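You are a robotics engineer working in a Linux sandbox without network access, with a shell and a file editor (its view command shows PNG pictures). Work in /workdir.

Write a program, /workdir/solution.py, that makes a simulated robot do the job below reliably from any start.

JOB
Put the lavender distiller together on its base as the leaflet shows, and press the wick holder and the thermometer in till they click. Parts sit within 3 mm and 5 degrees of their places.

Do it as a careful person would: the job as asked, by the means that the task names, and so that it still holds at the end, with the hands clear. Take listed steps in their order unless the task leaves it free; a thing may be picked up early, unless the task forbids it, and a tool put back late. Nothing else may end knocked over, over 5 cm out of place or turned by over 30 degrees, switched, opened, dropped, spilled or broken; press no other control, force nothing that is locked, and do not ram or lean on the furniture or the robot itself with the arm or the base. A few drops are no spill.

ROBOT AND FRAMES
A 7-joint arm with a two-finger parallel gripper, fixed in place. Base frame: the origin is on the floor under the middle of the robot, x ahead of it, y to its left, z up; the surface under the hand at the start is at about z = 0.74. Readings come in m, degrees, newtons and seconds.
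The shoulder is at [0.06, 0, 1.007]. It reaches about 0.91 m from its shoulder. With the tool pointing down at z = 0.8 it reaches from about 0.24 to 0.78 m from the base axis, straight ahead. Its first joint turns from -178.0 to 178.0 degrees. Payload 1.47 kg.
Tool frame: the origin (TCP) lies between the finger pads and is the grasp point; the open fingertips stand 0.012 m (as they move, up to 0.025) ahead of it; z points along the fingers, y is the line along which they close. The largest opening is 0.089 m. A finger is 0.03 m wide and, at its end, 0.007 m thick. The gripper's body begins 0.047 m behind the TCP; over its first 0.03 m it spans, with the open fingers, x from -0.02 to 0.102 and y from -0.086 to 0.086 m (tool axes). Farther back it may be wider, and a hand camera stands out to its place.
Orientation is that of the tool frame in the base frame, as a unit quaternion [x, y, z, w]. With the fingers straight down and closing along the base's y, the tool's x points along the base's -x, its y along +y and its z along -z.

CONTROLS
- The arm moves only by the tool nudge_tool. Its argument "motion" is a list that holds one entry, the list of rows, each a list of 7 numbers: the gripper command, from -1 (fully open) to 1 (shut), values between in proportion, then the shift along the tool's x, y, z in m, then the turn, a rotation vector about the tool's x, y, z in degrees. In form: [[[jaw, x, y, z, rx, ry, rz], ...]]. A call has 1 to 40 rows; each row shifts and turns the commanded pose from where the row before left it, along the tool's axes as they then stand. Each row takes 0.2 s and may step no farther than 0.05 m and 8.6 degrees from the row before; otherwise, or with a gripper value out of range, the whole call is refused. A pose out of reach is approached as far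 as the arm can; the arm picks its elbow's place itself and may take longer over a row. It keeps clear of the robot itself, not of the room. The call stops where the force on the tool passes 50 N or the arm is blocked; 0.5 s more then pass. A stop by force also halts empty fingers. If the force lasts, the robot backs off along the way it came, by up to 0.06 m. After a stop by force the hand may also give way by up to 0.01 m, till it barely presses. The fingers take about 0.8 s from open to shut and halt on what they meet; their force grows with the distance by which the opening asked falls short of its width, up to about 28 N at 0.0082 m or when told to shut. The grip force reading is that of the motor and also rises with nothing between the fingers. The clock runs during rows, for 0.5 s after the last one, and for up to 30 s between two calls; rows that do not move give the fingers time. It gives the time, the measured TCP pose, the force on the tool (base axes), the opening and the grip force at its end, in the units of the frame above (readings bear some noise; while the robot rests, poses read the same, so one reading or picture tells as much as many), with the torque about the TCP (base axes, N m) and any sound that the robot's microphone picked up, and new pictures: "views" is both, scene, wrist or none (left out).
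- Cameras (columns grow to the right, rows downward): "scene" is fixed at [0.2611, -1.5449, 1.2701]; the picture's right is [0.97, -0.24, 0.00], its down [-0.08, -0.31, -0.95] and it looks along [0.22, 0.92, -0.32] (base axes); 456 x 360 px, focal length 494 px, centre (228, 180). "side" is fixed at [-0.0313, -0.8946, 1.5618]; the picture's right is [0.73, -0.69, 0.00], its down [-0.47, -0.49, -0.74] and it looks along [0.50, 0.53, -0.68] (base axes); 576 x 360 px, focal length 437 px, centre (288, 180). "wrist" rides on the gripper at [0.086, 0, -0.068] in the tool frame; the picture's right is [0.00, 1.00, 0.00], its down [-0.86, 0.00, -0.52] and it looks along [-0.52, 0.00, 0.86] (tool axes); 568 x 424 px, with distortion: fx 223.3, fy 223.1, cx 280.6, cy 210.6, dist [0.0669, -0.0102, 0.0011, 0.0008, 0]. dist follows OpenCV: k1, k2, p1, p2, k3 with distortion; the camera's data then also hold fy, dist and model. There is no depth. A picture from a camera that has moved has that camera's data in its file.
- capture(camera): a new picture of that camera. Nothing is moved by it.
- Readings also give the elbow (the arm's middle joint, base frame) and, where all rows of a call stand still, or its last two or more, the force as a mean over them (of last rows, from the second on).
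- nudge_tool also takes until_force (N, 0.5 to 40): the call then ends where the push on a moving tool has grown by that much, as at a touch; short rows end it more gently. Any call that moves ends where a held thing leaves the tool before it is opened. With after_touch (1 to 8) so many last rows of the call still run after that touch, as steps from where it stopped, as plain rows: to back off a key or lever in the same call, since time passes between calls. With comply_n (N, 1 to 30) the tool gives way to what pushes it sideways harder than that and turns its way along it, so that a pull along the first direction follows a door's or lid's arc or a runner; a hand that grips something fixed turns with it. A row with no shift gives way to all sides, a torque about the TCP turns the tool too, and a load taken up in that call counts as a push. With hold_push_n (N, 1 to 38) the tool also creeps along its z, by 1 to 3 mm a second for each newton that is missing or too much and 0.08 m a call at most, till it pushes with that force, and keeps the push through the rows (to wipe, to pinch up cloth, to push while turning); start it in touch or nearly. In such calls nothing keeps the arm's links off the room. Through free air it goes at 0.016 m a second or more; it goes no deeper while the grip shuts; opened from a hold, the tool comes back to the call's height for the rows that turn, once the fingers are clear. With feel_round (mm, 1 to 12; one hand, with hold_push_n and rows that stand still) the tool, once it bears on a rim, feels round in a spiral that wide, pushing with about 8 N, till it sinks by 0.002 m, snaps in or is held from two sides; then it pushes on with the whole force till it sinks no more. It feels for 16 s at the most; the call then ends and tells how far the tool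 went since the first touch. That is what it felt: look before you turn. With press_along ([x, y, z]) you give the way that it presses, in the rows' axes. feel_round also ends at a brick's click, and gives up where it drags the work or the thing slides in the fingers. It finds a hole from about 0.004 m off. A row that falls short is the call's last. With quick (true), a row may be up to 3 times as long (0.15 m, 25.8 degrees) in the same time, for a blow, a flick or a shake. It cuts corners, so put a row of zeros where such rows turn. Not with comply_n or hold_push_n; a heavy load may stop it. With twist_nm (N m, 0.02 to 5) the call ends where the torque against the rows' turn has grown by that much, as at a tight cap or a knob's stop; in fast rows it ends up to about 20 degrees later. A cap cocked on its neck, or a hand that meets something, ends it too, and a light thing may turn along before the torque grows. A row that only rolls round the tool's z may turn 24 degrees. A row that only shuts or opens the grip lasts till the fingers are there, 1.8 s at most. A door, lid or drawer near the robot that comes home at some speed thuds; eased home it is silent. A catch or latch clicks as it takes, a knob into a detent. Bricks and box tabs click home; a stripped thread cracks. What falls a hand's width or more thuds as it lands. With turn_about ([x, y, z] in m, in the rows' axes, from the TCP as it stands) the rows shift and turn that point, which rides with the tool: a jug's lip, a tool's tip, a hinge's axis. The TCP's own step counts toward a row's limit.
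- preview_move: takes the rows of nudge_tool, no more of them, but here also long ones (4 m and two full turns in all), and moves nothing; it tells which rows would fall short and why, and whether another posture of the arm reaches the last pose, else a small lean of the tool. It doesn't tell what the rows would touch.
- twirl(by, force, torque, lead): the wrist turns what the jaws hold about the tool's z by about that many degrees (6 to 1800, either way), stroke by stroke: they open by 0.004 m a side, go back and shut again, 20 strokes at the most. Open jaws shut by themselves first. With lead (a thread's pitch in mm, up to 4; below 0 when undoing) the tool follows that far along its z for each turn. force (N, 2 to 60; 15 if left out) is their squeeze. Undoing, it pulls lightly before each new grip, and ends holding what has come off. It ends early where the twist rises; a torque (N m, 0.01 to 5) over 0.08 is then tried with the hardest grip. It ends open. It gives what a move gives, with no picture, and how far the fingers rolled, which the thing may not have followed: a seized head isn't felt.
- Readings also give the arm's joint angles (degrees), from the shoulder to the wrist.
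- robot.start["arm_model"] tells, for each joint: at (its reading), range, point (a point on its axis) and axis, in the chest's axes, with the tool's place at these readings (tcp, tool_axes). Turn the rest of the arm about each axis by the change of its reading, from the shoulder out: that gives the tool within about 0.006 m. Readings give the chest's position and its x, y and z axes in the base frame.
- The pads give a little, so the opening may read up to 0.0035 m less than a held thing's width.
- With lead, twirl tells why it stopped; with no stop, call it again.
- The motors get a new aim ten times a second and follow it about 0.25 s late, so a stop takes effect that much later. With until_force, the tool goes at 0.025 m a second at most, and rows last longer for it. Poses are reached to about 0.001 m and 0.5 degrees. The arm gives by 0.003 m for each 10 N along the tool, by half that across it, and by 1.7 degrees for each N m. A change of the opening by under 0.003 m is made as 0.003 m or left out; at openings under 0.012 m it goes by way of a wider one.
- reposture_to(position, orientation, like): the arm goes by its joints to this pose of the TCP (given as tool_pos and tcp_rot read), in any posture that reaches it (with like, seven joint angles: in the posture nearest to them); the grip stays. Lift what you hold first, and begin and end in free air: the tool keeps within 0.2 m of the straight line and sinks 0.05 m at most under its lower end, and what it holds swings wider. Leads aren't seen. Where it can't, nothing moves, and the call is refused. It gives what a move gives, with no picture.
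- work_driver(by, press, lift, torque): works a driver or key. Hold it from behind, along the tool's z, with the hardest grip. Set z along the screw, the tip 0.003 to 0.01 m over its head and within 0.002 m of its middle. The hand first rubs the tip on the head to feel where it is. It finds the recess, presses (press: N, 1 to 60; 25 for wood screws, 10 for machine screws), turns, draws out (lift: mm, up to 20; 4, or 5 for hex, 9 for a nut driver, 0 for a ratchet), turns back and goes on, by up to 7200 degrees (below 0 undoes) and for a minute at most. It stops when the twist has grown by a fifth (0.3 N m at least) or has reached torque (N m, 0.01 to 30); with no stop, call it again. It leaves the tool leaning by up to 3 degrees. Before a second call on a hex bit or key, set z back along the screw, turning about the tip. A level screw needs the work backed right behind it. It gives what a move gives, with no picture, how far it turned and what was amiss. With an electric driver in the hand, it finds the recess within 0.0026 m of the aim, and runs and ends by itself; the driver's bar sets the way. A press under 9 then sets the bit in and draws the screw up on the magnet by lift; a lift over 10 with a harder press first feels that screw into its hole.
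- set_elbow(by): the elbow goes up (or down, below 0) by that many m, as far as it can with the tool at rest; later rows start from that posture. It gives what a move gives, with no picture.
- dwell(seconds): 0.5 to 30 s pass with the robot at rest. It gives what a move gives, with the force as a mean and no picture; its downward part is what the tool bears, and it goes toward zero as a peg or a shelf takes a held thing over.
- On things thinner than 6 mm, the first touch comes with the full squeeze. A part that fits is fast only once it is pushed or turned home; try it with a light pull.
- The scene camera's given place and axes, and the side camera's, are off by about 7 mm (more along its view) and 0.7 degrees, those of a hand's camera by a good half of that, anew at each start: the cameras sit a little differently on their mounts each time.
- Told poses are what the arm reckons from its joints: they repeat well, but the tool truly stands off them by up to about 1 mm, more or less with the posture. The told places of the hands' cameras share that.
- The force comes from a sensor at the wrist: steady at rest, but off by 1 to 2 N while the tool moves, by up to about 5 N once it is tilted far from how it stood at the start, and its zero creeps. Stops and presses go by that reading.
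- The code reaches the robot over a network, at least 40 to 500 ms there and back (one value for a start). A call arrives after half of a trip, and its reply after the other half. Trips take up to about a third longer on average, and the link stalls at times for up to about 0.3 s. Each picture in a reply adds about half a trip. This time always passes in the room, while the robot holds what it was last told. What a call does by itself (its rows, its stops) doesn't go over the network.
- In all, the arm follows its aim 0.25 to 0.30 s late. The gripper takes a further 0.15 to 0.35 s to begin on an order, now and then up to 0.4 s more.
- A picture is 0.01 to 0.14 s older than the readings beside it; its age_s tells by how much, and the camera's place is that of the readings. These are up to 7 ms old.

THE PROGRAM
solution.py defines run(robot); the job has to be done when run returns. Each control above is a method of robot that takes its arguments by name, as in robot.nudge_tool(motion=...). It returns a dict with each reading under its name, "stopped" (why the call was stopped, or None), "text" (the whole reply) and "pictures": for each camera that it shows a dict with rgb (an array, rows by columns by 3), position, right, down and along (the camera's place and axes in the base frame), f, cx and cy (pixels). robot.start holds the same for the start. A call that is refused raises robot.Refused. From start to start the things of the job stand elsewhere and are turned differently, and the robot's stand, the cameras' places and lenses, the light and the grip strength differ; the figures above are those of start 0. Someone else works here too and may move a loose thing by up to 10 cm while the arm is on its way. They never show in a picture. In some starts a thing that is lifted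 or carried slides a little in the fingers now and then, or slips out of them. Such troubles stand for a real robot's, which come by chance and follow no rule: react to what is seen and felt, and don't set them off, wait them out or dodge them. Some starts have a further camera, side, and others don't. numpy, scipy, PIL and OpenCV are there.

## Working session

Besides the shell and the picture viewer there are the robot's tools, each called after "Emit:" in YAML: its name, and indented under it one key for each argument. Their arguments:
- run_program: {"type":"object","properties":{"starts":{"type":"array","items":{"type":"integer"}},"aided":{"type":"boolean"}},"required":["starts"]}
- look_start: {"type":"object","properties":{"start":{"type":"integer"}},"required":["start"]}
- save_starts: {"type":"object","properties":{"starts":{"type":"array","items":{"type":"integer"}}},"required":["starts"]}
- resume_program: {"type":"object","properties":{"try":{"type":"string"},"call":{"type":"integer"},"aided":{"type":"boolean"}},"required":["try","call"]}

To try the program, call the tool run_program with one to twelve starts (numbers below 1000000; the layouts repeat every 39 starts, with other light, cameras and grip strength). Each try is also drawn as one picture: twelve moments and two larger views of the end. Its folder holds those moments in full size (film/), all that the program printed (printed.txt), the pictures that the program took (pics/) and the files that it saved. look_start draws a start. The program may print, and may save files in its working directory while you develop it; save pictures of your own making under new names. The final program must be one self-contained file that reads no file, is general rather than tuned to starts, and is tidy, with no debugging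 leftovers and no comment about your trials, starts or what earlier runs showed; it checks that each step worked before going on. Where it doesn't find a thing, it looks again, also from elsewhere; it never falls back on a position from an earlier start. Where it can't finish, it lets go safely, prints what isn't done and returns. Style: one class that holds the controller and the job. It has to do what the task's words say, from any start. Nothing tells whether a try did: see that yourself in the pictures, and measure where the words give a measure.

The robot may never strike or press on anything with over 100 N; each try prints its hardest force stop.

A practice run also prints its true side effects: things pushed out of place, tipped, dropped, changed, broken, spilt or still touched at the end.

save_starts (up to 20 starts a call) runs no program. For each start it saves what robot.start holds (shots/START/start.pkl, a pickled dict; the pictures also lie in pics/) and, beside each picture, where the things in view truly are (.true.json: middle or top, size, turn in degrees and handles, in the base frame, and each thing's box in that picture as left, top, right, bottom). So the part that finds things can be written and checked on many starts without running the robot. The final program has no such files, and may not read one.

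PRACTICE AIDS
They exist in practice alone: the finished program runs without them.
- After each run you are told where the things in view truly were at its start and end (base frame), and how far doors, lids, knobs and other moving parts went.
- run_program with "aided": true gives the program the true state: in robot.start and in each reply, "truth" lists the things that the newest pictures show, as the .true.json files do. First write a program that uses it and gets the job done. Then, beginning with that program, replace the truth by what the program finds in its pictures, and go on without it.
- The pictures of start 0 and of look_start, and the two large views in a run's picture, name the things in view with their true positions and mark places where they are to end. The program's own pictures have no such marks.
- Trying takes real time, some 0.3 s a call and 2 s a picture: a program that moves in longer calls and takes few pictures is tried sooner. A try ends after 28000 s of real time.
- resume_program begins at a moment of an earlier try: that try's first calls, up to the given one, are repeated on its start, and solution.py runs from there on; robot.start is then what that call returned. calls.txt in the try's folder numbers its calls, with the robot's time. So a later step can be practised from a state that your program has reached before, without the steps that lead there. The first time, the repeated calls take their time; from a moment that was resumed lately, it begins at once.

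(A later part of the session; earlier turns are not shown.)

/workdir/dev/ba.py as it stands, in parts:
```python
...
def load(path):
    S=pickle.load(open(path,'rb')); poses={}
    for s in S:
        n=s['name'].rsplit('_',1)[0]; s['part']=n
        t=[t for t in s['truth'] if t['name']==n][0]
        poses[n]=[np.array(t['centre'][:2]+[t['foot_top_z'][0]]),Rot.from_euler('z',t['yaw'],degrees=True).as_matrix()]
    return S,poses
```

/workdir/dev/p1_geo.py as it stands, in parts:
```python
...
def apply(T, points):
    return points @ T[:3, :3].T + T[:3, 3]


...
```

```bash
cd /workdir/runs/011_start0; cat notes.txt | cut -c1-220
```

```text
21 plan burner True cost 1.6 lean 0 [ 42. -15.   0. 142.  -0.  54.   5.]
25 refine burner moved [-1.6  0.4 -0.2] [-0.1 -0.   0. ] q 0.79 vs truth [-1.6  0.4 -0.2]
27 refine burner moved [ 0.1 -0.  -0. ] [-0.2 -0.   0. ] q 0.76 vs truth [-1.5  0.5 -0.2]
37 width burner 17.2 of 18.0
40 load burner moved [-0.2 -0.2 -0.3] [ 0. -2.  0.] q 0.72 vs truth [-0.6 -0.8  0.3] tilt 2.2/0.0
43 load burner moved [-0.   0.2 -0.2] [-0.1  0.5 -0. ] q 0.73 vs truth [-1.2 -0.4 -0.3] tilt 0.6/2.0
43 refine base moved [-0.1 -0.1  0.2] [ 0.1  0.2 -0. ] q 0.79 vs truth [-1.3  1.1 -0.2]
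53 sink burner [ 0.9 -0.5 -0. ] [0.4, -0.4, -0.1] [0.03, 0.09, 0.0]
57 refine burner moved [-1.2 -0.1  0.1] [-0.  0.  0.] q 0.81 vs truth [-0.5  0.2  0.2]
57 placed burner true [-74.6  -0.5  15.9] tilt 0.0 seen [-75.2  -0.4  16.1]
57 plan flask True cost 0.8 lean 0 [-51.  -5.   0. 127.  -0.  57.   3.]
61 refine flask moved [-0.7  0.8 -0. ] [ 0.   0.1 -0. ] q 0.70 vs truth [-0.7  0.7 -0. ]
63 refine flask moved [-0.1 -0.1 -0.1] [0.  0.1 0. ] q 0.75 vs truth [-0.8  0.6 -0.1]
73 width flask 17.6 of 18.0
76 load flask moved [ 0.4  0.4 -0.7] [-0.3 -0.1  0. ] q 0.80 vs truth [-0.4  0.2 -0.4] tilt 0.5/1.0
79 load flask moved [-0.3 -0.2 -0.1] [ 0.1 -0.5 -0. ] q 0.88 vs truth [-0.3 -0.2 -0.7] tilt 0.8/0.0
79 refine base moved [0.2 0.4 0.1] [-0.  -0.2  0. ] q 0.76 vs truth [-1.2  1.4 -0.1]
89 sink flask [-0.1  0.3  1.1] [0.6, -0.4, -0.4] [0.06, 0.07, 0.0]
93 refine flask moved [-0.2 -0.2  0.2] [0. 0. 0.] q 0.72 vs truth [-0.3  0.3  0. ]
93 placed flask true [75.3  0.  16.2] tilt 0.0 seen [74.8  0.3 16.2]
93 plan wick holder False cost 1.7 lean 17 [-46.  22.   0.  99.  17.  69.  53.]
96 refine wick holder moved [ 0.6  0.  -0.1] [-0.4  0.1 -3.1] q 0.41 vs truth [ 0.   0.2 -0. ]
98 refine wick holder moved [-0.5  0.3 -0.1] [ 0.1 -0.   1.6] q 0.47 vs truth [-0.2  0.4 -0.1]
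108 width wick holder 18.0 of 17.8
111 load wick holder moved [-0.3  0.1 -0.3] [-0.1 -0.4 -0. ] q 0.56 vs truth [-1.2  0.1  0.9] tilt 90.0/90.0
117 load wick holder moved [-0.8  0.3 -0.5] [-0.2 -0.1 -0. ] q 0.73 vs truth [-0.6  0.8 -0.6] tilt 0.1/0.0
123 sink wick holder [-0.7  0.   3.2] [0.2, 3.4, 3.0] [0.26, 0.14, -0.16]
127 refine wick holder moved [ 0.5  1.6 -0. ] [ 0. -0. -0.] q 0.69 vs truth [-1.3  1.3 -0. ]
127 placed wick holder true [-104.2  290.9   -0.3] tilt 0.0 seen [-105.9  291.8   -0.3]
127 plan wick holder True cost 1.5 lean 0 [ 21.  20.   0. 101.  -0.  59.  36.]
132 refine wick holder moved [ 0.6 -0.6  0. ] [-0.  0. -0.] q 0.69 vs truth [-0.7  0.7  0. ]
134 refine wick holder moved [ 0.2  0.  -0.1] [-0.  0. -0.] q 0.77 vs truth [-0.5  0.7 -0.1]
144 width wick holder 18.0 of 17.8
147 load wick holder moved [-1.4 -0.1  0.8] [ 0.1 -2.2  0. ] q 0.60 vs truth [-1.7 -0.3  1.1] tilt 2.2/0.0
149 load wick holder moved [-0.5 -0.   0.4] [ 0.  -0.4  0. ] q 0.51 vs truth [-2.2 -0.3  1.6] tilt 0.5/2.0
149 refine base moved [ 0.  -0.3  0. ] [-0.1  0.1 -0. ] q 0.79 vs truth [-1.1  1.2 -0. ]
149 refine burner moved [-0.   0.3 -0.1] [-0.  -0.1  0. ] q 0.83 vs truth [-0.5  0.5  0.2]
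159 sink wick holder [0.1 0.1 3.2] [-0.4, 0.2, -0.9] [0.01, 0.05, 0.0]
160 press wick holder 10 [ 0.8  0.1 -0.1] ["stopped in row 10: the force on the tool changed by as much as was asked; the commanded pose now lies on the row's line, as far along as the tool got"]
161 press wick holder 18 [ 1.1  0.2 -0.2] ["stopped in row 11: the force on the tool changed by as much as was asked; the commanded pose now lies on the row's line, as far along as the tool got"]
162 press wick holder 26 [ 0.7  0.2 -4.4] ["stopped in row 19: the force on the tool changed by as much as was asked; the commanded pose now lies on the row's line, as far along as the tool got"]
163 press wick holder 35 [ 0.9  0.3 -4.7] ["stopped in row 20: the force on the tool changed by as much as was asked; the commanded pose now lies on the row's line, as far along as the tool got"]
167 refine wick holder moved [-0.5  0.3  0.1] [ 0. -0. -0.] q 0.65 vs truth [-0.6 -0.1 -0.1]
167 placed wick holder true [-74.2   0.6  36.9] tilt 0.0 seen [-74.8   0.4  36.8]
167 plan funnel True cost 1.2 lean 0 [ 28. -30.   0. 154.   0.  55.   6.]
170 refine funnel moved [-0.3 -0.1 -0. ] [ 0. -0. -0.] q 0.64 vs truth [-0.3 -0.1 -0. ]
172 refine funnel moved [0.  0.4 0.2] [-0.1  0.   0. ] q 0.67 vs truth [-0.3  0.3  0.2]
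182 width funnel 32.4 of 34.0
185 load funnel moved [ 1.5 -0.1 -0.8] [ 0.   0.5 -0. ] q 0.72 vs truth [ 1.2 -0.4 -1. ] tilt 0.4/0.0
188 load funnel moved [-1.7  0.1  0.5] [-0.  -0.8  0. ] q 0.65 vs truth [-0.1 -1.3 -1.2] tilt 0.9/1.0
188 refine base moved [ 0.1 -0.2  0.1] [ 0.1 -0.1 -0. ] q 0.72 vs truth [-1.   1.   0.1]
188 refine flask moved [-0.   0.1  0. ] [0. 0. 0.] q 0.74 vs truth [-0.3  1.4  0.1]
198 sink funnel [ 0.3 -1.  -0.3] [-0.1, 0.2, 0.3] [0.02, 0.02, 0.01]
202 refine funnel moved [ 0.2  0.4 -0.1] [-0.   0.1  0. ] q 0.75 vs truth [0.3 0.6 1. ]
202 placed funnel true [75.3 -0.5 59.9] tilt 0.0 seen [75.4  0.2 60.9]
202 plan pot True cost 0.8 lean 0 [10. 24.  0. 86. -0. 70.  4.]
205 refine pot moved [-0.3  0.5  0.3] [-0.   0.2  0. ] q 0.68 vs truth [-0.2  0.5  0.3]
207 refine pot moved [ 0.3 -0.2  0.5] [-0.1  0.1  0. ] q 0.70 vs truth [0.2 0.4 0.8]
217 width pot 55.6 of 55.2
220 load pot moved [ 0.2 -0.1  0.2] [0.  0.1 0. ] q 0.70 vs truth [-0.  -0.2 -0.2] tilt 0.3/0.0
222 load pot moved [-0.1 -0.1  0. ] [ 0.1  0.  -0. ] q 0.75 vs truth [-0.1 -0.8 -0.9] tilt 0.1/0.0
222 refine base moved [ 0.2  0.1 -0.3] [ 0.1 -0.1 -0. ] q 0.81 vs truth [-0.9  1.  -0.2]
231 sink pot [-0.1 -0.3 -0. ] [0.3, -0.2, -3.2] [0.03, -0.02, 0.01]
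234 refine pot moved [-0.1  0.7 -0.1] [0.1 0.4 0. ] q 0.74 vs truth [0.2 0.8 0.7]
234 placed pot true [-75.1  -0.5  66.2] tilt 0.0 seen [-75.4   0.3  66.9]
234 plan stand True cost 1.0 lean 0 [-30.  36.   0.  66.  -0.  79. -46.]
238 refine stand moved [-0.8  0.9  0.1] [0.3 0.  0.2] q 0.75 vs truth [-0.7  0.6  0.1]
240 refine stand moved [ 0.2 -0.2  0.2] [-0.3  0.  -0.1] q 0.75 vs truth [-0.5  0.7  0.3]
250 width stand 16.0 of 15.1
253 load stand moved [-0.  -0.2  0. ] [ 0.  -0.1  0.1] q 0.82 vs truth [ 0.2 -1.4 -0.4] tilt 0.4/0.0
255 load stand moved [0.2 0.2 0.2] [-0.1  0.2  0. ] q 0.76 vs truth [-0.1 -0.6 -0.5] tilt 0.3/0.0
255 refine base moved [0.1 0.  0.1] [ 0. -0. -0.] q 0.78 vs truth [-0.8  1.  -0.1]
265 sink stand [ 0.2 -0.3  0.3] [0.2, -0.6, -1.7] [0.06, -0.06, -0.02]
268 refine stand moved [-0.3  0.4  0.1] [-0.1  0.2  0.1] q 0.74 vs truth [-0.2  0.7  0.1]
268 placed stand true [75.1 -0.5 16. ] tilt 0.0 seen [74.6  0.1 16.1]
268 plan sieve True cost 0.9 lean 0 [ 37.   2.   0. 126.  -0.  52.   2.]
272 refine sieve moved [-1.8  0.4 -0.2] [ 0.1 -0.  -0. ] q 0.75 vs truth [-1.8  0.4 -0.2]
274 refine sieve moved [-0.2 -0.2 -0.5] [ 0.1 -0.1 -0. ] q 0.69 vs truth [-2.   0.2 -0.7]
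284 width sieve 12.0 of 10.4
287 load sieve moved [-0.3 -0.2  0.8] [ 0.1  1.9 -0. ] q 0.79 vs truth [-1.9 -1.5  1.2] tilt 2.2/0.0
290 load sieve moved [ 1.  -0.3 -0.1] [ 0.3  1.5 -0. ] q 0.82 vs truth [-1.  -1.1  1.1] tilt 1.5/2.0
290 refine base moved [-0.1  0.3 -0. ] [ 0.2  0.2 -0. ] q 0.71 vs truth [-0.8  1.2 -0.1]
290 refine pot moved [-0.2  0.6 -0.1] [-0.2  0.1  0. ] q 0.70 vs truth [0.1 1.5 0.6]
300 sink sieve [-0.  -0.1 -1.3] [-0.3, -0.6, -0.9] [0.09, -0.02, -0.02]
303 refine sieve moved [ 0.9  1.  -0.2] [-0.1 -0.1 -0. ] q 0.59 vs truth [0.4 1.5 1. ]
303 placed sieve true [-74.8   0.9 138.8] tilt 0.0 seen [-74.9   2.5 139.8]
303 plan bucket True cost 0.7 lean 0 [-43.  42.   0.  59.  -0.  79. -50.]
307 refine bucket moved [0.3 0.6 0.1] [-0.  0.  0.] q 0.64 vs truth [0.3 0.7 0.1]
309 refine bucket moved [0.  0.  0.5] [ 0.   0.1 -0. ] q 0.69 vs truth [0.4 0.7 0.5]
316 width bucket 6.0 of 6.4
319 load bucket moved [-0.1 -0.2 -0.3] [-0.  -0.2 -0. ] q 0.78 vs truth [ 0.4 -0.1 -0.9] tilt 0.4/0.0
321 load bucket moved [ 0.  -0.6  0.2] [ 0.2 -0.   0. ] q 0.73 vs truth [ 0.5 -0.9 -0.4] tilt 0.6/1.0
321 refine base moved [0.1 0.  0.2] [ 0.1 -0.1  0.1] q 0.68 vs truth [-0.8  1.2  0.1]
321 refine stand moved [-0.2  0.1 -0.1] [-0.   0.1 -1.6] q 0.73 vs truth [-0.4  0.9 -0. ]
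331 sink bucket [-0.1  0.1 -0.4] [0.0, 0.1, -2.1] [0.07, 0.02, -0.02]
334 refine bucket moved [ 0.1  0.5 -0.1] [-0.1  0.1  0. ] q 0.67 vs truth [0.4 1.2 0.9]
334 placed bucket true [ 74.   -0.5 112. ] tilt 0.0 seen [ 73.9   0.9 112.9]
334 plan column True cost 0.7 lean 0 [  9. -16.   0. 138.  -0.  59.  -7.]
338 refine column moved [-0.8  1.   0.3] [-0.  -0.1 -0. ] q 0.61 vs truth [-0.9  1.   0.3]
340 refine column moved [-0.1 -0.   0. ] [ 0.  0. -0.] q 0.64 vs truth [-0.9  1.   0.3]
350 width column 55.6 of 56.0
353 load column moved [ 0.1 -0.4  0.1] [ 0.1 -0.1 -0. ] q 0.65 vs truth [-0.6 -1.  -0.6] tilt 0.1/0.0
355 load column moved [ 0.   0.4 -0. ] [-0.3 -0.  -0. ] q 0.60 vs truth [-0.5 -0.9 -0.9] tilt 0.3/0.0
355 refine base moved [-0.3 -0.4 -0.3] [-0.1 -0.  -0.3] q 0.75 vs truth [-1.1  0.8 -0.1]
355 refine pot moved [ 0.2 -0.1  0. ] [-0.1  0.   0. ] q 0.70 vs truth [-0.7  0.4  0.6]
365 sink column [ 0.5  0.1 -1.4] [-0.1, -0.3, -0.4] [0.02, -0.01, -0.03]
368 refine column moved [-0.3  0.  -0.9] [-0.1  0.   0. ] q 0.61 vs truth [-0.3  0.4  0.6]
368 placed column true [-74.5   1.2 142. ] tilt 0.0 seen [-74.9   1.6 142.6]
368 plan worm True cost 0.7 lean 0 [-27. -46.   0. 151.   0.  75.  -0.]
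372 refine worm moved [-0.9  0.5  0.3] [ 0.   0.1 -1.4] q 0.68 vs truth [-0.8  0.5  0.3]
374 refine worm moved [-0.3  0.3  0.6] [ 0.3  0.3 -1. ] q 0.68 vs truth [-0.9  0.5  0.9]
384 width worm 20.8 of 20.6
387 load worm moved [0.2 0.2 0.9] [-0.1  0.3 -0. ] q 0.62 vs truth [-0.6 -0.2  0.1] tilt 0.3/0.0
392 load worm moved [-0.3  0.2 -0.2] [-0.1 -0.1  0. ] q 0.55 vs truth [ 0.1 -0.6 -0.9] tilt 0.3/0.0
392 refine base moved [-0.5  0.1  0. ] [0.  0.1 0.3] q 0.76 vs truth [-1.5  1.  -0.1]
392 refine bucket moved [-0.2 -0.4 -0.1] [-0.1 -0.1 -0. ] q 0.76 vs truth [0.2 0.8 0.8]
402 sink worm [ 0.4 -0.6 -3.4] [0.2, 0.1, -1.6] [0.01, 0.03, -0.02]
405 refine worm moved [ 0.4  0.  -0.5] [-0.3 -0.1  3.7] q 0.51 vs truth [-0.1  0.9  3.1]
405 placed worm true [74.9 -1.1 99.4] tilt 0.0 seen [ 74.6  -0.2 102.5]
405 plan basket True cost 0.9 lean 0 [  5. -39.   0. 156.   0.  63.  -6.]
409 refine basket moved [-0.8  0.8 -0.1] [-0. -0.  0.] q 0.71 vs truth [-0.8  0.8 -0.1]
411 refine basket moved [ 0.1  0.  -0.1] [ 0.1  0.1 -0. ] q 0.60 vs truth [-0.6  0.8 -0.1]
421 width basket 12.0 of 10.4
424 load basket moved [-0.4 -0.6 -0.7] [ 0.4 -0.9  0. ] q 0.71 vs truth [-0.9 -1.  -0.1] tilt 1.2/0.0
428 load basket moved [-0.   0.4  0.5] [-0.2  0.2 -0. ] q 0.60 vs truth [-0.7 -0.5 -0.4] tilt 0.1/1.0
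428 refine base moved [-0.2  0.  -0.1] [-0.1  0.  -0.1] q 0.75 vs truth [-1.8  1.1 -0.3]
428 refine column moved [-0.1 -0.3 -0.4] [-0.2  0.1  0. ] q 0.67 vs truth [-0.4  0.2  0.2]
437 sink basket [ 0.4 -1.   0.2] [-0.3, -0.1, -0.6] [0.04, -0.02, -0.03]
440 refine basket moved [-0.5 -0.3 -0. ] [-0.1 -0.  -0. ] q 0.70 vs truth [-0.5  0.7 -0.1]
440 placed basket true [-73.3  -0.6 166.1] tilt 0.0 seen [-74.    0.1 166. ]
440 plan lid True cost 2.0 lean 24 [-56.  58.   0.  47.  -2.  51.   4.]
444 refine lid moved [0.  0.3 0.2] [-0. -0. -0.] q 0.86 vs truth [0.  0.3 0.2]
446 refine lid moved [ 0.1  0.1 -0. ] [-0.1 -0.1  0. ] q 0.79 vs truth [0.1 0.4 0.2]
456 width lid 30.8 of 32.0
459 load lid moved [-0.3  0.3  0.4] [-0.2 -0.3 -0.1] q 0.68 vs truth [-0.6 -0.  -0.4] tilt 0.3/0.0
462 load lid moved [ 0.6 -0.4 -0.6] [0.2 0.2 0.1] q 0.74 vs truth [-0.4  0.3 -0.2] tilt 0.3/0.0
462 refine base moved [ 0.5 -0.1  0. ] [-0.  -0.1  0.6] q 0.81 vs truth [-1.3  0.9 -0.3]
462 refine worm moved [ 0.5  0.2 -0.1] [-0.1  0.   0.1] q 0.73 vs truth [0.4 1.2 3. ]
472 sink lid [ 0.2  0.1 -0.5] [0.2, 1.5, 1.7] [-0.23, 0.03, -0.1]
476 refine lid moved [-0.3  0.  -0.3] [-0.1  0.1  0. ] q 0.75 vs truth [-0.6  0.4  0.8]
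476 placed lid true [ 75.3  -0.3 184.4] tilt 0.0 seen [ 74.6  -0.1 185.2]
476 plan helmet True cost 0.9 lean 0 [ 21.   1.   0. 118.  -0.  60.   2.]
479 refine helmet moved [-1.   1.2 -0.3] [ 0.  0. -0.] q 0.74 vs truth [-1.   1.2 -0.3]
481 refine helmet moved [ 0.   0.  -0.2] [ 0.1 -0.1  0. ] q 0.70 vs truth [-1.   1.1 -0.5]
491 width helmet 20.4 of 20.8
494 load helmet moved [ 1.2 -0.4 -0.9] [0.2 0.6 0. ] q 0.63 vs truth [ 0.5 -0.8 -0.8] tilt 0.8/0.0
497 load helmet moved [-0.6 -0.1  0. ] [ 0.1 -0.6 -0. ] q 0.60 vs truth [-0.4 -0.7 -0.7] tilt 0.7/1.0
497 refine base moved [ 0.2  0.1 -0.1] [ 0.  -0.1 -0.5] q 0.72 vs truth [-1.2  1.  -0.3]
497 refine column moved [ 0.1 -0.2 -0. ] [-0.  -0.2 -0. ] q 0.63 vs truth [-0.4  1.1  0.2]
507 sink helmet [ 0.4  0.  -1.2] [-0.4, 0.3, -0.6] [-0.03, -0.1, -0.02]
510 refine helmet moved [ 0.  -0.1 -0.6] [ 0.1 -0.1 -0. ] q 0.63 vs truth [-0.2  0.7  1.1]
510 placed helmet true [-74.    0.7 205.3] tilt 0.0 seen [-74.4   1.5 206.4]
510 plan swan neck True cost 0.7 lean 0 [-61.  24.   0.  92.  -0.  64.  29.]
515 refine swan neck moved [-1.2  0.1  0.2] [-0.2  0.1  0. ] q 0.92 vs truth [-1.1  0.3  0.2]
517 refine swan neck moved [-0.1  0.1  0.2] [-0.   0.1  0.1] q 0.88 vs truth [-1.   0.4  0.4]
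527 width swan neck 10.0 of 9.6
530 load swan neck moved [-0.9 -0.6  0.8] [ 0.6 -0.2  0.4] q 0.77 vs truth [-1.6  0.6  0.5] tilt 0.1/2.0
533 load swan neck moved [ 1.2 -0.8 -0.6] [0.4 0.5 0. ] q 0.74 vs truth [-0.   0.3 -0.6] tilt 0.6/2.0
533 refine base moved [-0.   0.4  0. ] [-0.   0.   0.2] q 0.75 vs truth [-1.2  1.5 -0.3]
533 refine helmet moved [ 0.2 -0.  -0.1] [-0. -0. -0.] q 0.91 vs truth [-0.   0.7  1.1]
533 refine worm moved [-0.2  0.1 -0. ] [-0.1 -0.1  0. ] q 0.90 vs truth [0.1 1.4 3. ]
541 sink swan neck [-0.3 -0.2 -3.3] [-0.3, -0.1, -1.7] [0.04, -0.03, -0.02]
544 refine swan neck moved [ 0.8  0.7 -0.1] [-0.1 -0.  -0.2] q 0.73 vs truth [0.  1.  3.6]
544 placed swan neck true [  1.3  -0.3 200.3] tilt 0.0 seen [  1.1   0.8 203.9]
544 plan thermometer True cost 0.7 lean 0 [-37. -10.   0. 135.  -0.  55.  -7.]
549 refine thermometer moved [0.  0.4 0.1] [ 0.  0. -0.] q 0.86 vs truth [0.  0.4 0.1]
551 refine thermometer moved [-0.1 -0.1  0. ] [0.  0.1 0. ] q 0.75 vs truth [-0.1  0.3  0.1]
561 width thermometer 12.4 of 12.4
564 load thermometer moved [-2.4  0.2  0.4] [-0.1 -2.6 -0. ] q 0.73 vs truth [-1.1 -0.8  0.6] tilt 2.6/0.0
568 load thermometer moved [ 0.6 -0.   0.3] [0.  0.1 0. ] q 0.58 vs truth [-0.9 -0.8  1.2] tilt 0.1/2.0
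568 refine base moved [ 0.1  0.1 -0. ] [-0.  -0.  -0.2] q 0.75 vs truth [-1.1  1.6 -0.3]
568 refine swan neck moved [ 0.3 -0.2 -0. ] [-0.2  0.  -0.1] q 0.78 vs truth [0.4 0.9 3.6]
578 sink thermometer [-0.2  0.3  6.1] [-0.6, 0.4, -0.5] [-0.02, -0.06, -0.03]
580 sink thermometer [0.2 0.1 6.4] [-0.5, 0.4, -0.7] [-0.01, -0.05, -0.03]
586 sink thermometer [0.3 0.2 6.5] [-0.3, 0.4, -0.9] [-0.01, -0.02, -0.03]
592 sink thermometer [-0.1  0.9  6.3] [-0.8, 0.1, -0.7] [0.02, -0.09, -0.03]
598 sink thermometer [-0.  -0.   3.9] [-1.0, 0.2, -0.4] [0.0, -0.07, -0.03]
599 press thermometer 10 [-1.2  1.3  0.5] ["stopped in row 13: the force on the tool changed by as much as was asked; the commanded pose now lies on the row's line, as far along as the tool got"]
600 press thermometer 18 [-0.4  0.6 -3.6] ["stopped in row 20: the force on the tool changed by as much as was asked; the commanded pose now lies on the row's line, as far along as the tool got"]
601 press thermometer 26 [ 0.5  0.4 -3.9] []
602 press thermometer 35 [  1.9   0.1 -10.4] []
606 refine thermometer moved [-0.1 -0.5 -0. ] [ 0. -0. -0.] q 0.50 vs truth [ 3.9 -0.8  2.4]
606 placed thermometer true [ 27.1   0.8 280.6] tilt 1.0 seen [ 31.3   0.8 283. ]
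```

View /workdir/runs/011_start0/film.png

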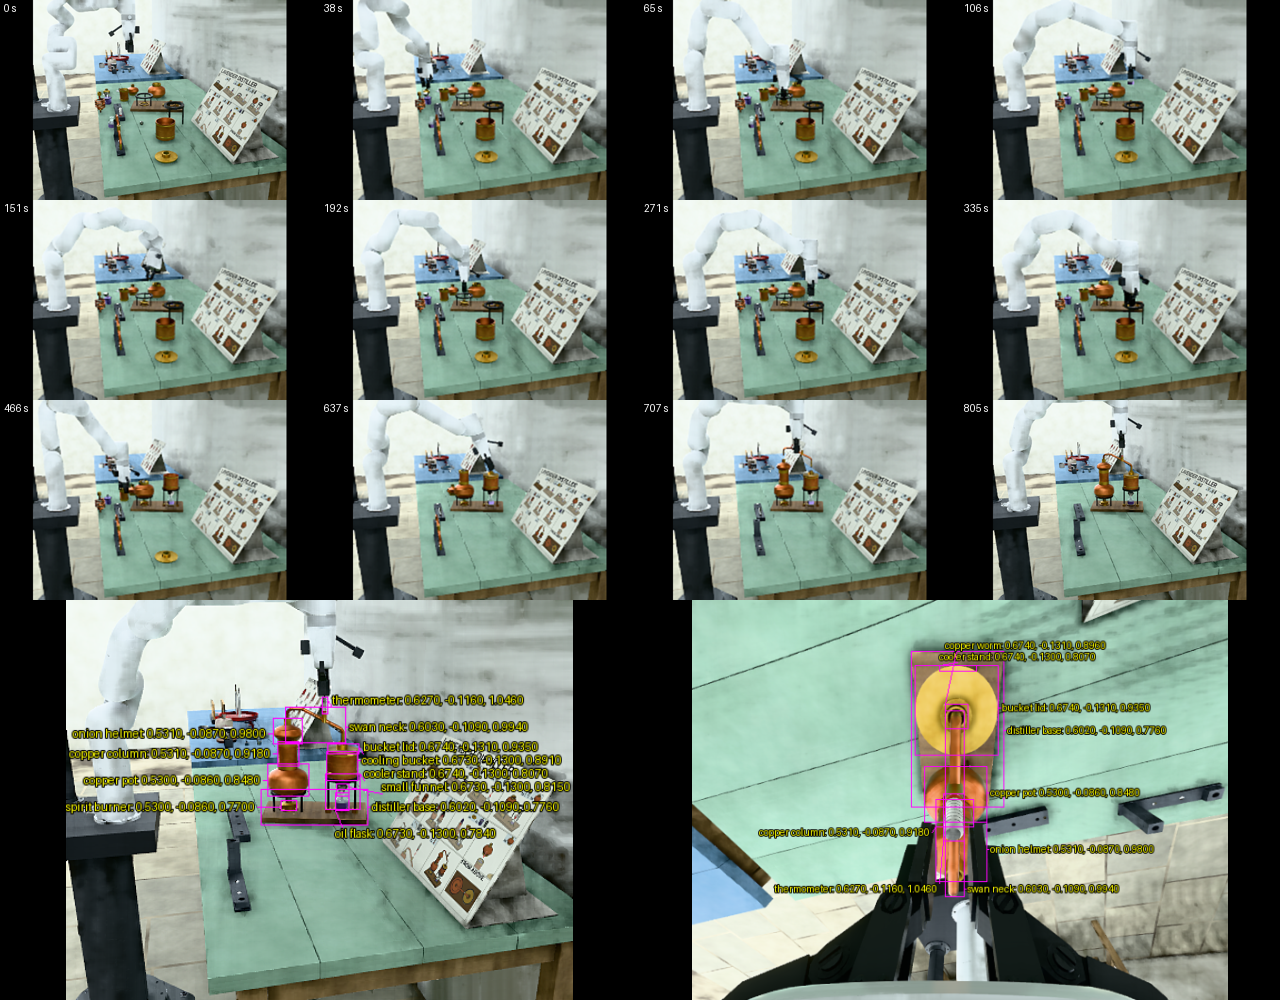

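```bash
cd /workdir/runs/011_start0; python3 - <<'E'
import pickle,collections,re
st,log=pickle.load(open('log.pkl','rb'))
keys=collections.Counter(k for n,kw,r in log if isinstance(r,dict) for k in r); print(keys)
lines=collections.Counter(re.sub(r'[-\d.]+','#',l)[:110] for n,kw,r in log if isinstance(r,dict) for l in r['text'].split('\n')); 
for l,c in lines.most_common(): print(c,l)
for i,(n,kw,r) in enumerate(log):
    if isinstance(r,dict) and re.search('sound|heard|click|micro',r['text']): print(i+1,[l for l in r['text'].split('\n') if re.search('sound|heard|click|micro',l)])
t=collections.defaultdict(list)
for l in open('trace.txt'):
    w=l.split(); t[w[1]].append(float(w[3][5:]))
for k,v in t.items(): print(k,len(v),sum(v))
E
sed -n '26,57p;157,164p;598,603p' trace.txt | cut -c1-100; ls film; ls -la log.pkl
```

```text
Counter({'stopped': 606, 'text': 606, 'truth': 606, 'pictures': 606, 'time': 519, 'tool_pos': 519, 'tcp_rot': 519, 'ft_force': 519, 'moment': 519, 'gripper_width': 519, 'grasp_force': 519, 'joint angles': 519, 'elbow': 519, 'chest position': 519, 'chest axes': 519, "joints allow a turn about the tool's z of": 440, 'taken': 87, 'mean force': 48, 'stopped in row 11': 3, 'stopped in row 6': 3, 'stopped in row 10': 2, 'stopped in row 8': 2, 'heard': 2, 'stopped in row 20': 2, 'stopped in row 12': 2, 'stopped in row 16': 2, 'stopped in row 13': 2, 'stopped in row 4': 1, 'stopped in row 19': 1, 'stopped in row 15': 1, 'stopped in row 40': 1, 'stopped in row 34': 1, 'stopped in row 14': 1})
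519 time: #
519 tool_pos: [#, #, #]
519 tcp_rot: [#, #, #, #]
519 ft_force: [#, #, #]
519 moment: [#, #, #]
519 gripper_width: #
519 grasp_force: #
519 joint angles: [#, #, #, #, #, #, #]
519 elbow: [#, #, #]
519 chest position: [#, #, #]
519 chest axes: [[#, #, #], [#, #, #], [#, #, #]]
440 joints allow a turn about the tool's z of: [#, #]
87 taken
48 mean force: [#, #, #]
24 stopped in row #: the force on the tool changed by as much as was asked; the commanded pose now lies on the ro
2 heard: snap
162 ['heard: snap']
600 ['heard: snap']
reposture_to 79 79.7
capture 87 66.4
nudge_tool 440 486.4
26 nudge_tool t=38.0 real=1.7 p=[0.3345, 0.2483, 0.8008] w=0.0376 F=[-0.1, -0.3, -0.3] q=[41.3, -0.3
27 capture t=0.0 real=0.8 p=None w=None F=None q=None  
28 nudge_tool t=38.9 real=0.3 p=[0.3357, 0.249, 0.8008] w=0.0376 F=[-0.1, -0.3, -0.2] q=[41.4, -0.2,
29 nudge_tool t=39.7 real=0.3 p=[0.3356, 0.248, 0.8008] w=0.0376 F=[0.0, -0.5, -0.4] q=[41.3, -0.3, 
30 nudge_tool t=40.5 real=0.3 p=[0.3357, 0.2489, 0.8008] w=0.0376 F=[-0.1, -0.2, -0.4] q=[41.3, -0.2
31 nudge_tool t=41.4 real=0.3 p=[0.3357, 0.2488, 0.8007] w=0.0376 F=[0.1, -0.1, -0.2] q=[41.3, 0.1, 
32 nudge_tool t=42.6 real=0.4 p=[0.3351, 0.248, 0.7897] w=0.0376 F=[0.2, -0.3, -0.1] q=[41.2, 1.6, 0
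33 nudge_tool t=44.0 real=0.5 p=[0.3352, 0.2494, 0.7864] w=0.0376 F=[-0.1, -0.6, -0.2] q=[41.3, 2.4,
34 nudge_tool t=45.0 real=0.5 p=[0.3361, 0.2482, 0.7853] w=0.0376 F=[-0.3, -0.6, -0.1] q=[41.2, 2.5,
35 nudge_tool t=45.8 real=0.3 p=[0.3349, 0.2483, 0.7862] w=0.0376 F=[-0.2, -0.3, -0.3] q=[41.2, 2.6,
36 nudge_tool t=46.6 real=0.3 p=[0.3363, 0.2492, 0.7854] w=0.0376 F=[0.1, -0.3, -0.3] q=[41.2, 2.7, 
37 nudge_tool t=48.4 real=0.9 p=[0.3364, 0.2492, 0.7855] w=0.0172 F=[0.4, -0.5, -0.1] q=[41.2, 2.6, 
38 nudge_tool t=50.0 real=1.0 p=[0.3358, 0.2492, 0.8053] w=0.0172 F=[0.1, -0.1, -1.0] q=[41.1, -0.9,
39 nudge_tool t=52.2 real=1.5 p=[0.3358, 0.2488, 0.9161] w=0.0172 F=[0.0, -0.3, -1.2] q=[40.5, -15.2
40 capture t=0.0 real=0.7 p=None w=None F=None q=None  
41 reposture_to t=53.6 real=0.9 p=[0.4689, 0.1142, 0.9194] w=0.0172 F=[0.4, -0.5, -1.2] q=[13.9, -5.
42 reposture_to t=55.8 real=1.2 p=[0.5279, -0.0842, 0.915] w=0.0172 F=[0.3, -0.3, -0.9] q=[0.6, 3.0,
43 capture t=0.0 real=0.8 p=None w=None F=None q=None  
44 nudge_tool t=57.5 real=1.2 p=[0.5292, -0.0883, 0.9153] w=0.0172 F=[0.1, -0.2, -1.0] q=[0.3, 4.0, 
45 nudge_tool t=58.3 real=0.6 p=[0.5296, -0.0869, 0.9149] w=0.0172 F=[0.0, -0.4, -1.1] q=[0.5, 3.7, 
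46 nudge_tool t=59.1 real=0.7 p=[0.5291, -0.0868, 0.915] w=0.0172 F=[0.3, -0.7, -0.8] q=[0.3, 3.9, -
47 nudge_tool t=59.9 real=0.5 p=[0.529, -0.0861, 0.9155] w=0.0172 F=[0.2, -0.7, -0.8] q=[0.5, 3.5, -
48 nudge_tool t=64.7 real=3.0 p=[0.5284, -0.0874, 0.8102] w=0.0172 F=[0.2, -0.3, -0.9] q=[-0.5, 14.7
49 nudge_tool t=65.6 real=0.8 p=[0.5291, -0.0857, 0.811] w=0.0172 F=[0.2, -0.3, -0.8] q=[-0.3, 14.4,
50 nudge_tool t=66.4 real=0.5 p=[0.529, -0.0869, 0.8099] w=0.0172 F=[0.1, -0.5, -1.0] q=[-0.4, 14.5,
51 nudge_tool t=67.3 real=0.6 p=[0.5291, -0.0866, 0.8109] w=0.0172 F=[0.0, -0.2, -0.8] q=[-0.7, 14.4
52 nudge_tool t=68.1 real=0.5 p=[0.5292, -0.0866, 0.8095] w=0.0172 F=[0.0, -0.4, -0.7] q=[-0.4, 14.8
53 nudge_tool t=71.1 real=1.8 p=[0.53, -0.087, 0.8013] w=0.0172 F=[0.4, -0.4, -0.1] q=[-0.9, 15.8, -
54 nudge_tool t=72.7 real=0.9 p=[0.529, -0.0868, 0.8014] w=0.0244 F=[0.4, -0.2, -0.6] q=[-0.9, 15.7,
55 nudge_tool t=74.1 real=0.5 p=[0.5288, -0.0871, 0.8196] w=0.0244 F=[-0.1, -0.3, -0.6] q=[-0.7, 13.
56 capture t=0.0 real=0.7 p=None w=None F=None q=None  
57 nudge_tool t=76.0 real=0.6 p=[0.5292, -0.0864, 0.8954] w=0.0244 F=[0.2, -0.4, -0.4] q=[-0.2, 5.3,
157 nudge_tool t=206.6 real=0.6 p=[0.5295, -0.0868, 0.8264] w=0.018 F=[0.0, 0.0, -1.0] q=[-8.8, 11.7
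158 nudge_tool t=207.4 real=0.5 p=[0.5293, -0.087, 0.8255] w=0.018 F=[-0.1, 0.3, -1.1] q=[-8.8, 11.9
159 nudge_tool t=210.2 real=1.7 p=[0.5295, -0.0867, 0.8159] w=0.018 F=[-0.4, 0.2, -0.9] q=[-8.8, 12.
160 nudge_tool t=212.8 real=1.7 p=[0.5302, -0.0867, 0.8126] w=0.018 F=[-0.5, 0.2, -0.3] q=[-8.7, 13.
161 nudge_tool t=215.7 real=2.3 p=[0.5305, -0.0866, 0.8125] w=0.018 F=[-0.7, 0.1, 1.1] q=[-8.7, 13.5
162 nudge_tool t=220.1 real=3.6 p=[0.5301, -0.0866, 0.8083] w=0.018 F=[-0.1, 0.0, 0.5] q=[-8.6, 13.8
163 nudge_tool t=224.6 real=4.2 p=[0.5303, -0.0865, 0.808] w=0.018 F=[-0.3, 0.2, 1.4] q=[-8.6, 13.9,
164 nudge_tool t=226.2 real=1.3 p=[0.5295, -0.0866, 0.8079] w=0.0236 F=[0.1, 0.3, -0.5] q=[-8.6, 14.
598 nudge_tool t=782.8 real=4.0 p=[0.6254, -0.1148, 1.0831] w=0.0124 F=[-1.0, 0.2, -0.4] q=[-11.7, 1
599 nudge_tool t=786.0 real=6.8 p=[0.625, -0.1144, 1.0797] w=0.0124 F=[-1.2, 0.4, -0.4] q=[-11.7, 18
600 nudge_tool t=790.5 real=12.7 p=[0.6258, -0.1151, 1.0756] w=0.0124 F=[-1.1, 0.5, -0.3] q=[-11.7, 
601 nudge_tool t=795.3 real=14.1 p=[0.6267, -0.1153, 1.0753] w=0.0124 F=[-5.3, 1.4, 24.8] q=[-11.6, 
602 nudge_tool t=800.1 real=12.9 p=[0.6281, -0.1156, 1.0688] w=0.0124 F=[-5.3, 1.2, 40.8] q=[-11.6, 
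603 nudge_tool t=801.5 real=2.4 p=[0.6252, -0.1146, 1.0329] w=0.018 F=[-0.4, 0.4, -1.2] q=[-11.6, 17
00_0s.png
01_38s.png
02_65s.png
03_106s.png
04_151s.png
05_192s.png
06_271s.png
07_335s.png
08_466s.png
09_637s.png
10_707s.png
11_805s.png
-rw-r--r-- 1 agent agent 66836158 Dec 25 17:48 log.pkl
```

```bash
cd /workdir/runs/011_start0; python3 - <<'E'
import pickle,numpy as np,cv2
from scipy.spatial.transform import Rotation as R
np.set_printoptions(precision=2,suppress=True,linewidth=160)
st,log=pickle.load(open('log.pkl','rb'))
E={'rep':[],'first':[],'small':[],'big':[],'stop':[]};A={k:[] for k in E}
first=False
for n,kw,r in log:
    if n=='capture': continue
    m=np.array(r['tool_pos']); mr=R.from_quat(r['tcp_rot'])
    if n=='reposture_to': p=np.array(kw['position']); o=R.from_quat(kw['orientation']); k='rep'; first=True
    else:
        if 'p' not in dir(): continue
        p0=p.copy()
        for row in kw['motion'][0]: p=p+o.apply(row[1:4]); o=o*R.from_rotvec(row[4:],degrees=True)
        k='first' if first else 'big' if np.linalg.norm(p-p0)>.005 else 'small'; first=False
        if r['stopped']:
            d=(p-p0)/np.linalg.norm(p-p0); p=p0+d*((m-p0)@d); k='stop'
    E[k].append((m-p)*1e3); A[k].append((mr*o.inv()).as_rotvec(degrees=True))
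for k in E: print(k,len(E[k]),'mean',np.mean(E[k],0),'sd',np.std(E[k],0),'rot',np.mean(A[k],0),np.std(A[k],0))
print(np.array(E['rep'])[::6].T)
ims=[cv2.imread(f'film/{f}.png') for f in ('00_0s','04_151s','10_707s','11_805s')]; print(ims[0].shape)
cr=[ims[0][0:150,110:260],ims[1][30:180,150:300],ims[2][0:150,130:280],ims[3][0:150,150:300]]
cv2.imwrite('/tmp/a.png',np.hstack([cv2.resize(c,None,fx=2.4,fy=2.4,interpolation=cv2.INTER_CUBIC) for c in cr]))
E
```

```text
rep 79 mean [-0.02  0.01  0.02] sd [0.45 0.65 0.34] rot [-0.01  0.01 -0.02] [0.14 0.12 0.15]
first 33 mean [-0.11  0.12 -0.06] sd [0.32 0.45 0.3 ] rot [ 0.    0.03 -0.  ] [0.15 0.15 0.14]
small 293 mean [-0.05  0.01 -0.03] sd [0.38 0.38 0.43] rot [-0.02  0.01 -0.01] [0.16 0.16 0.18]
big 90 mean [-0.09 -0.02  0.38] sd [0.55 0.41 4.1 ] rot [-0.01 -0.02 -0.03] [0.19 0.35 0.18]
stop 24 mean [ 0.11 -0.04 -0.  ] sd [0.43 0.46 0.02] rot [-0.09 -0.09  0.02] [0.22 0.18 0.27]
[[ 0.31 -0.43 -0.21  0.62  0.52  0.01  0.04 -0.42 -0.7   0.34  0.24  0.03 -0.94 -0.52]
 [-0.56 -0.34 -0.19  0.64 -0.65 -0.38 -0.67  1.2  -0.2   0.72 -0.04 -0.37  0.1   0.03]
 [-0.17 -0.27 -0.23  0.18  0.17  0.25 -0.05  0.31  0.49  0.62  0.3  -0.36  0.34 -0.35]]
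(400, 640, 3)
```

View /tmp/a.png

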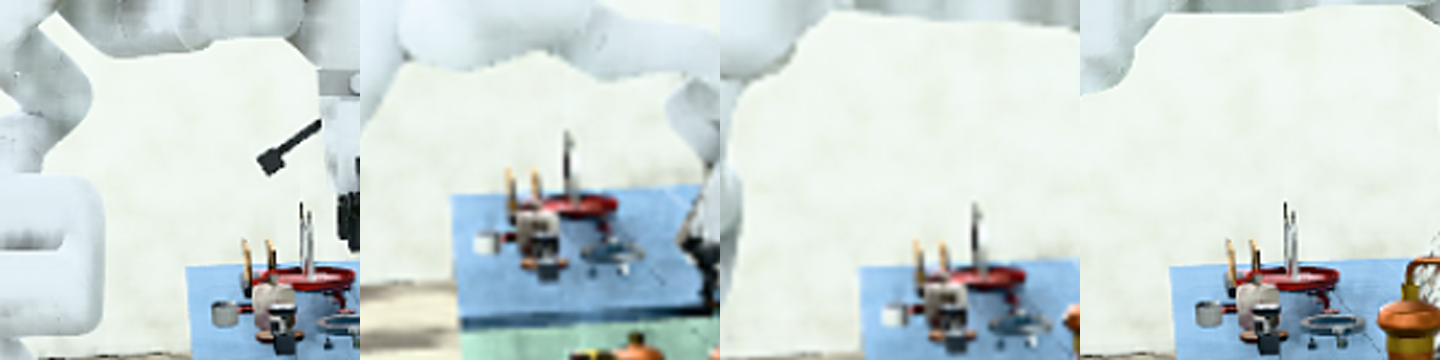

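```bash
cd /workdir/runs/011_start0; python3 - <<'E'
import numpy as np,cv2
ims=[cv2.imread(f'film/{f}.png') for f in ('00_0s','04_151s','10_707s','11_805s')]
cr=[ims[0][0:130,190:320],ims[1][50:180,260:390],ims[2][0:130,275:405],ims[3][0:130,300:430]]
cv2.imwrite('/tmp/a.png',np.hstack([cv2.resize(c,None,fx=2.7,fy=2.7,interpolation=cv2.INTER_CUBIC) for c in cr]))
E
```

```text
(no output)
```

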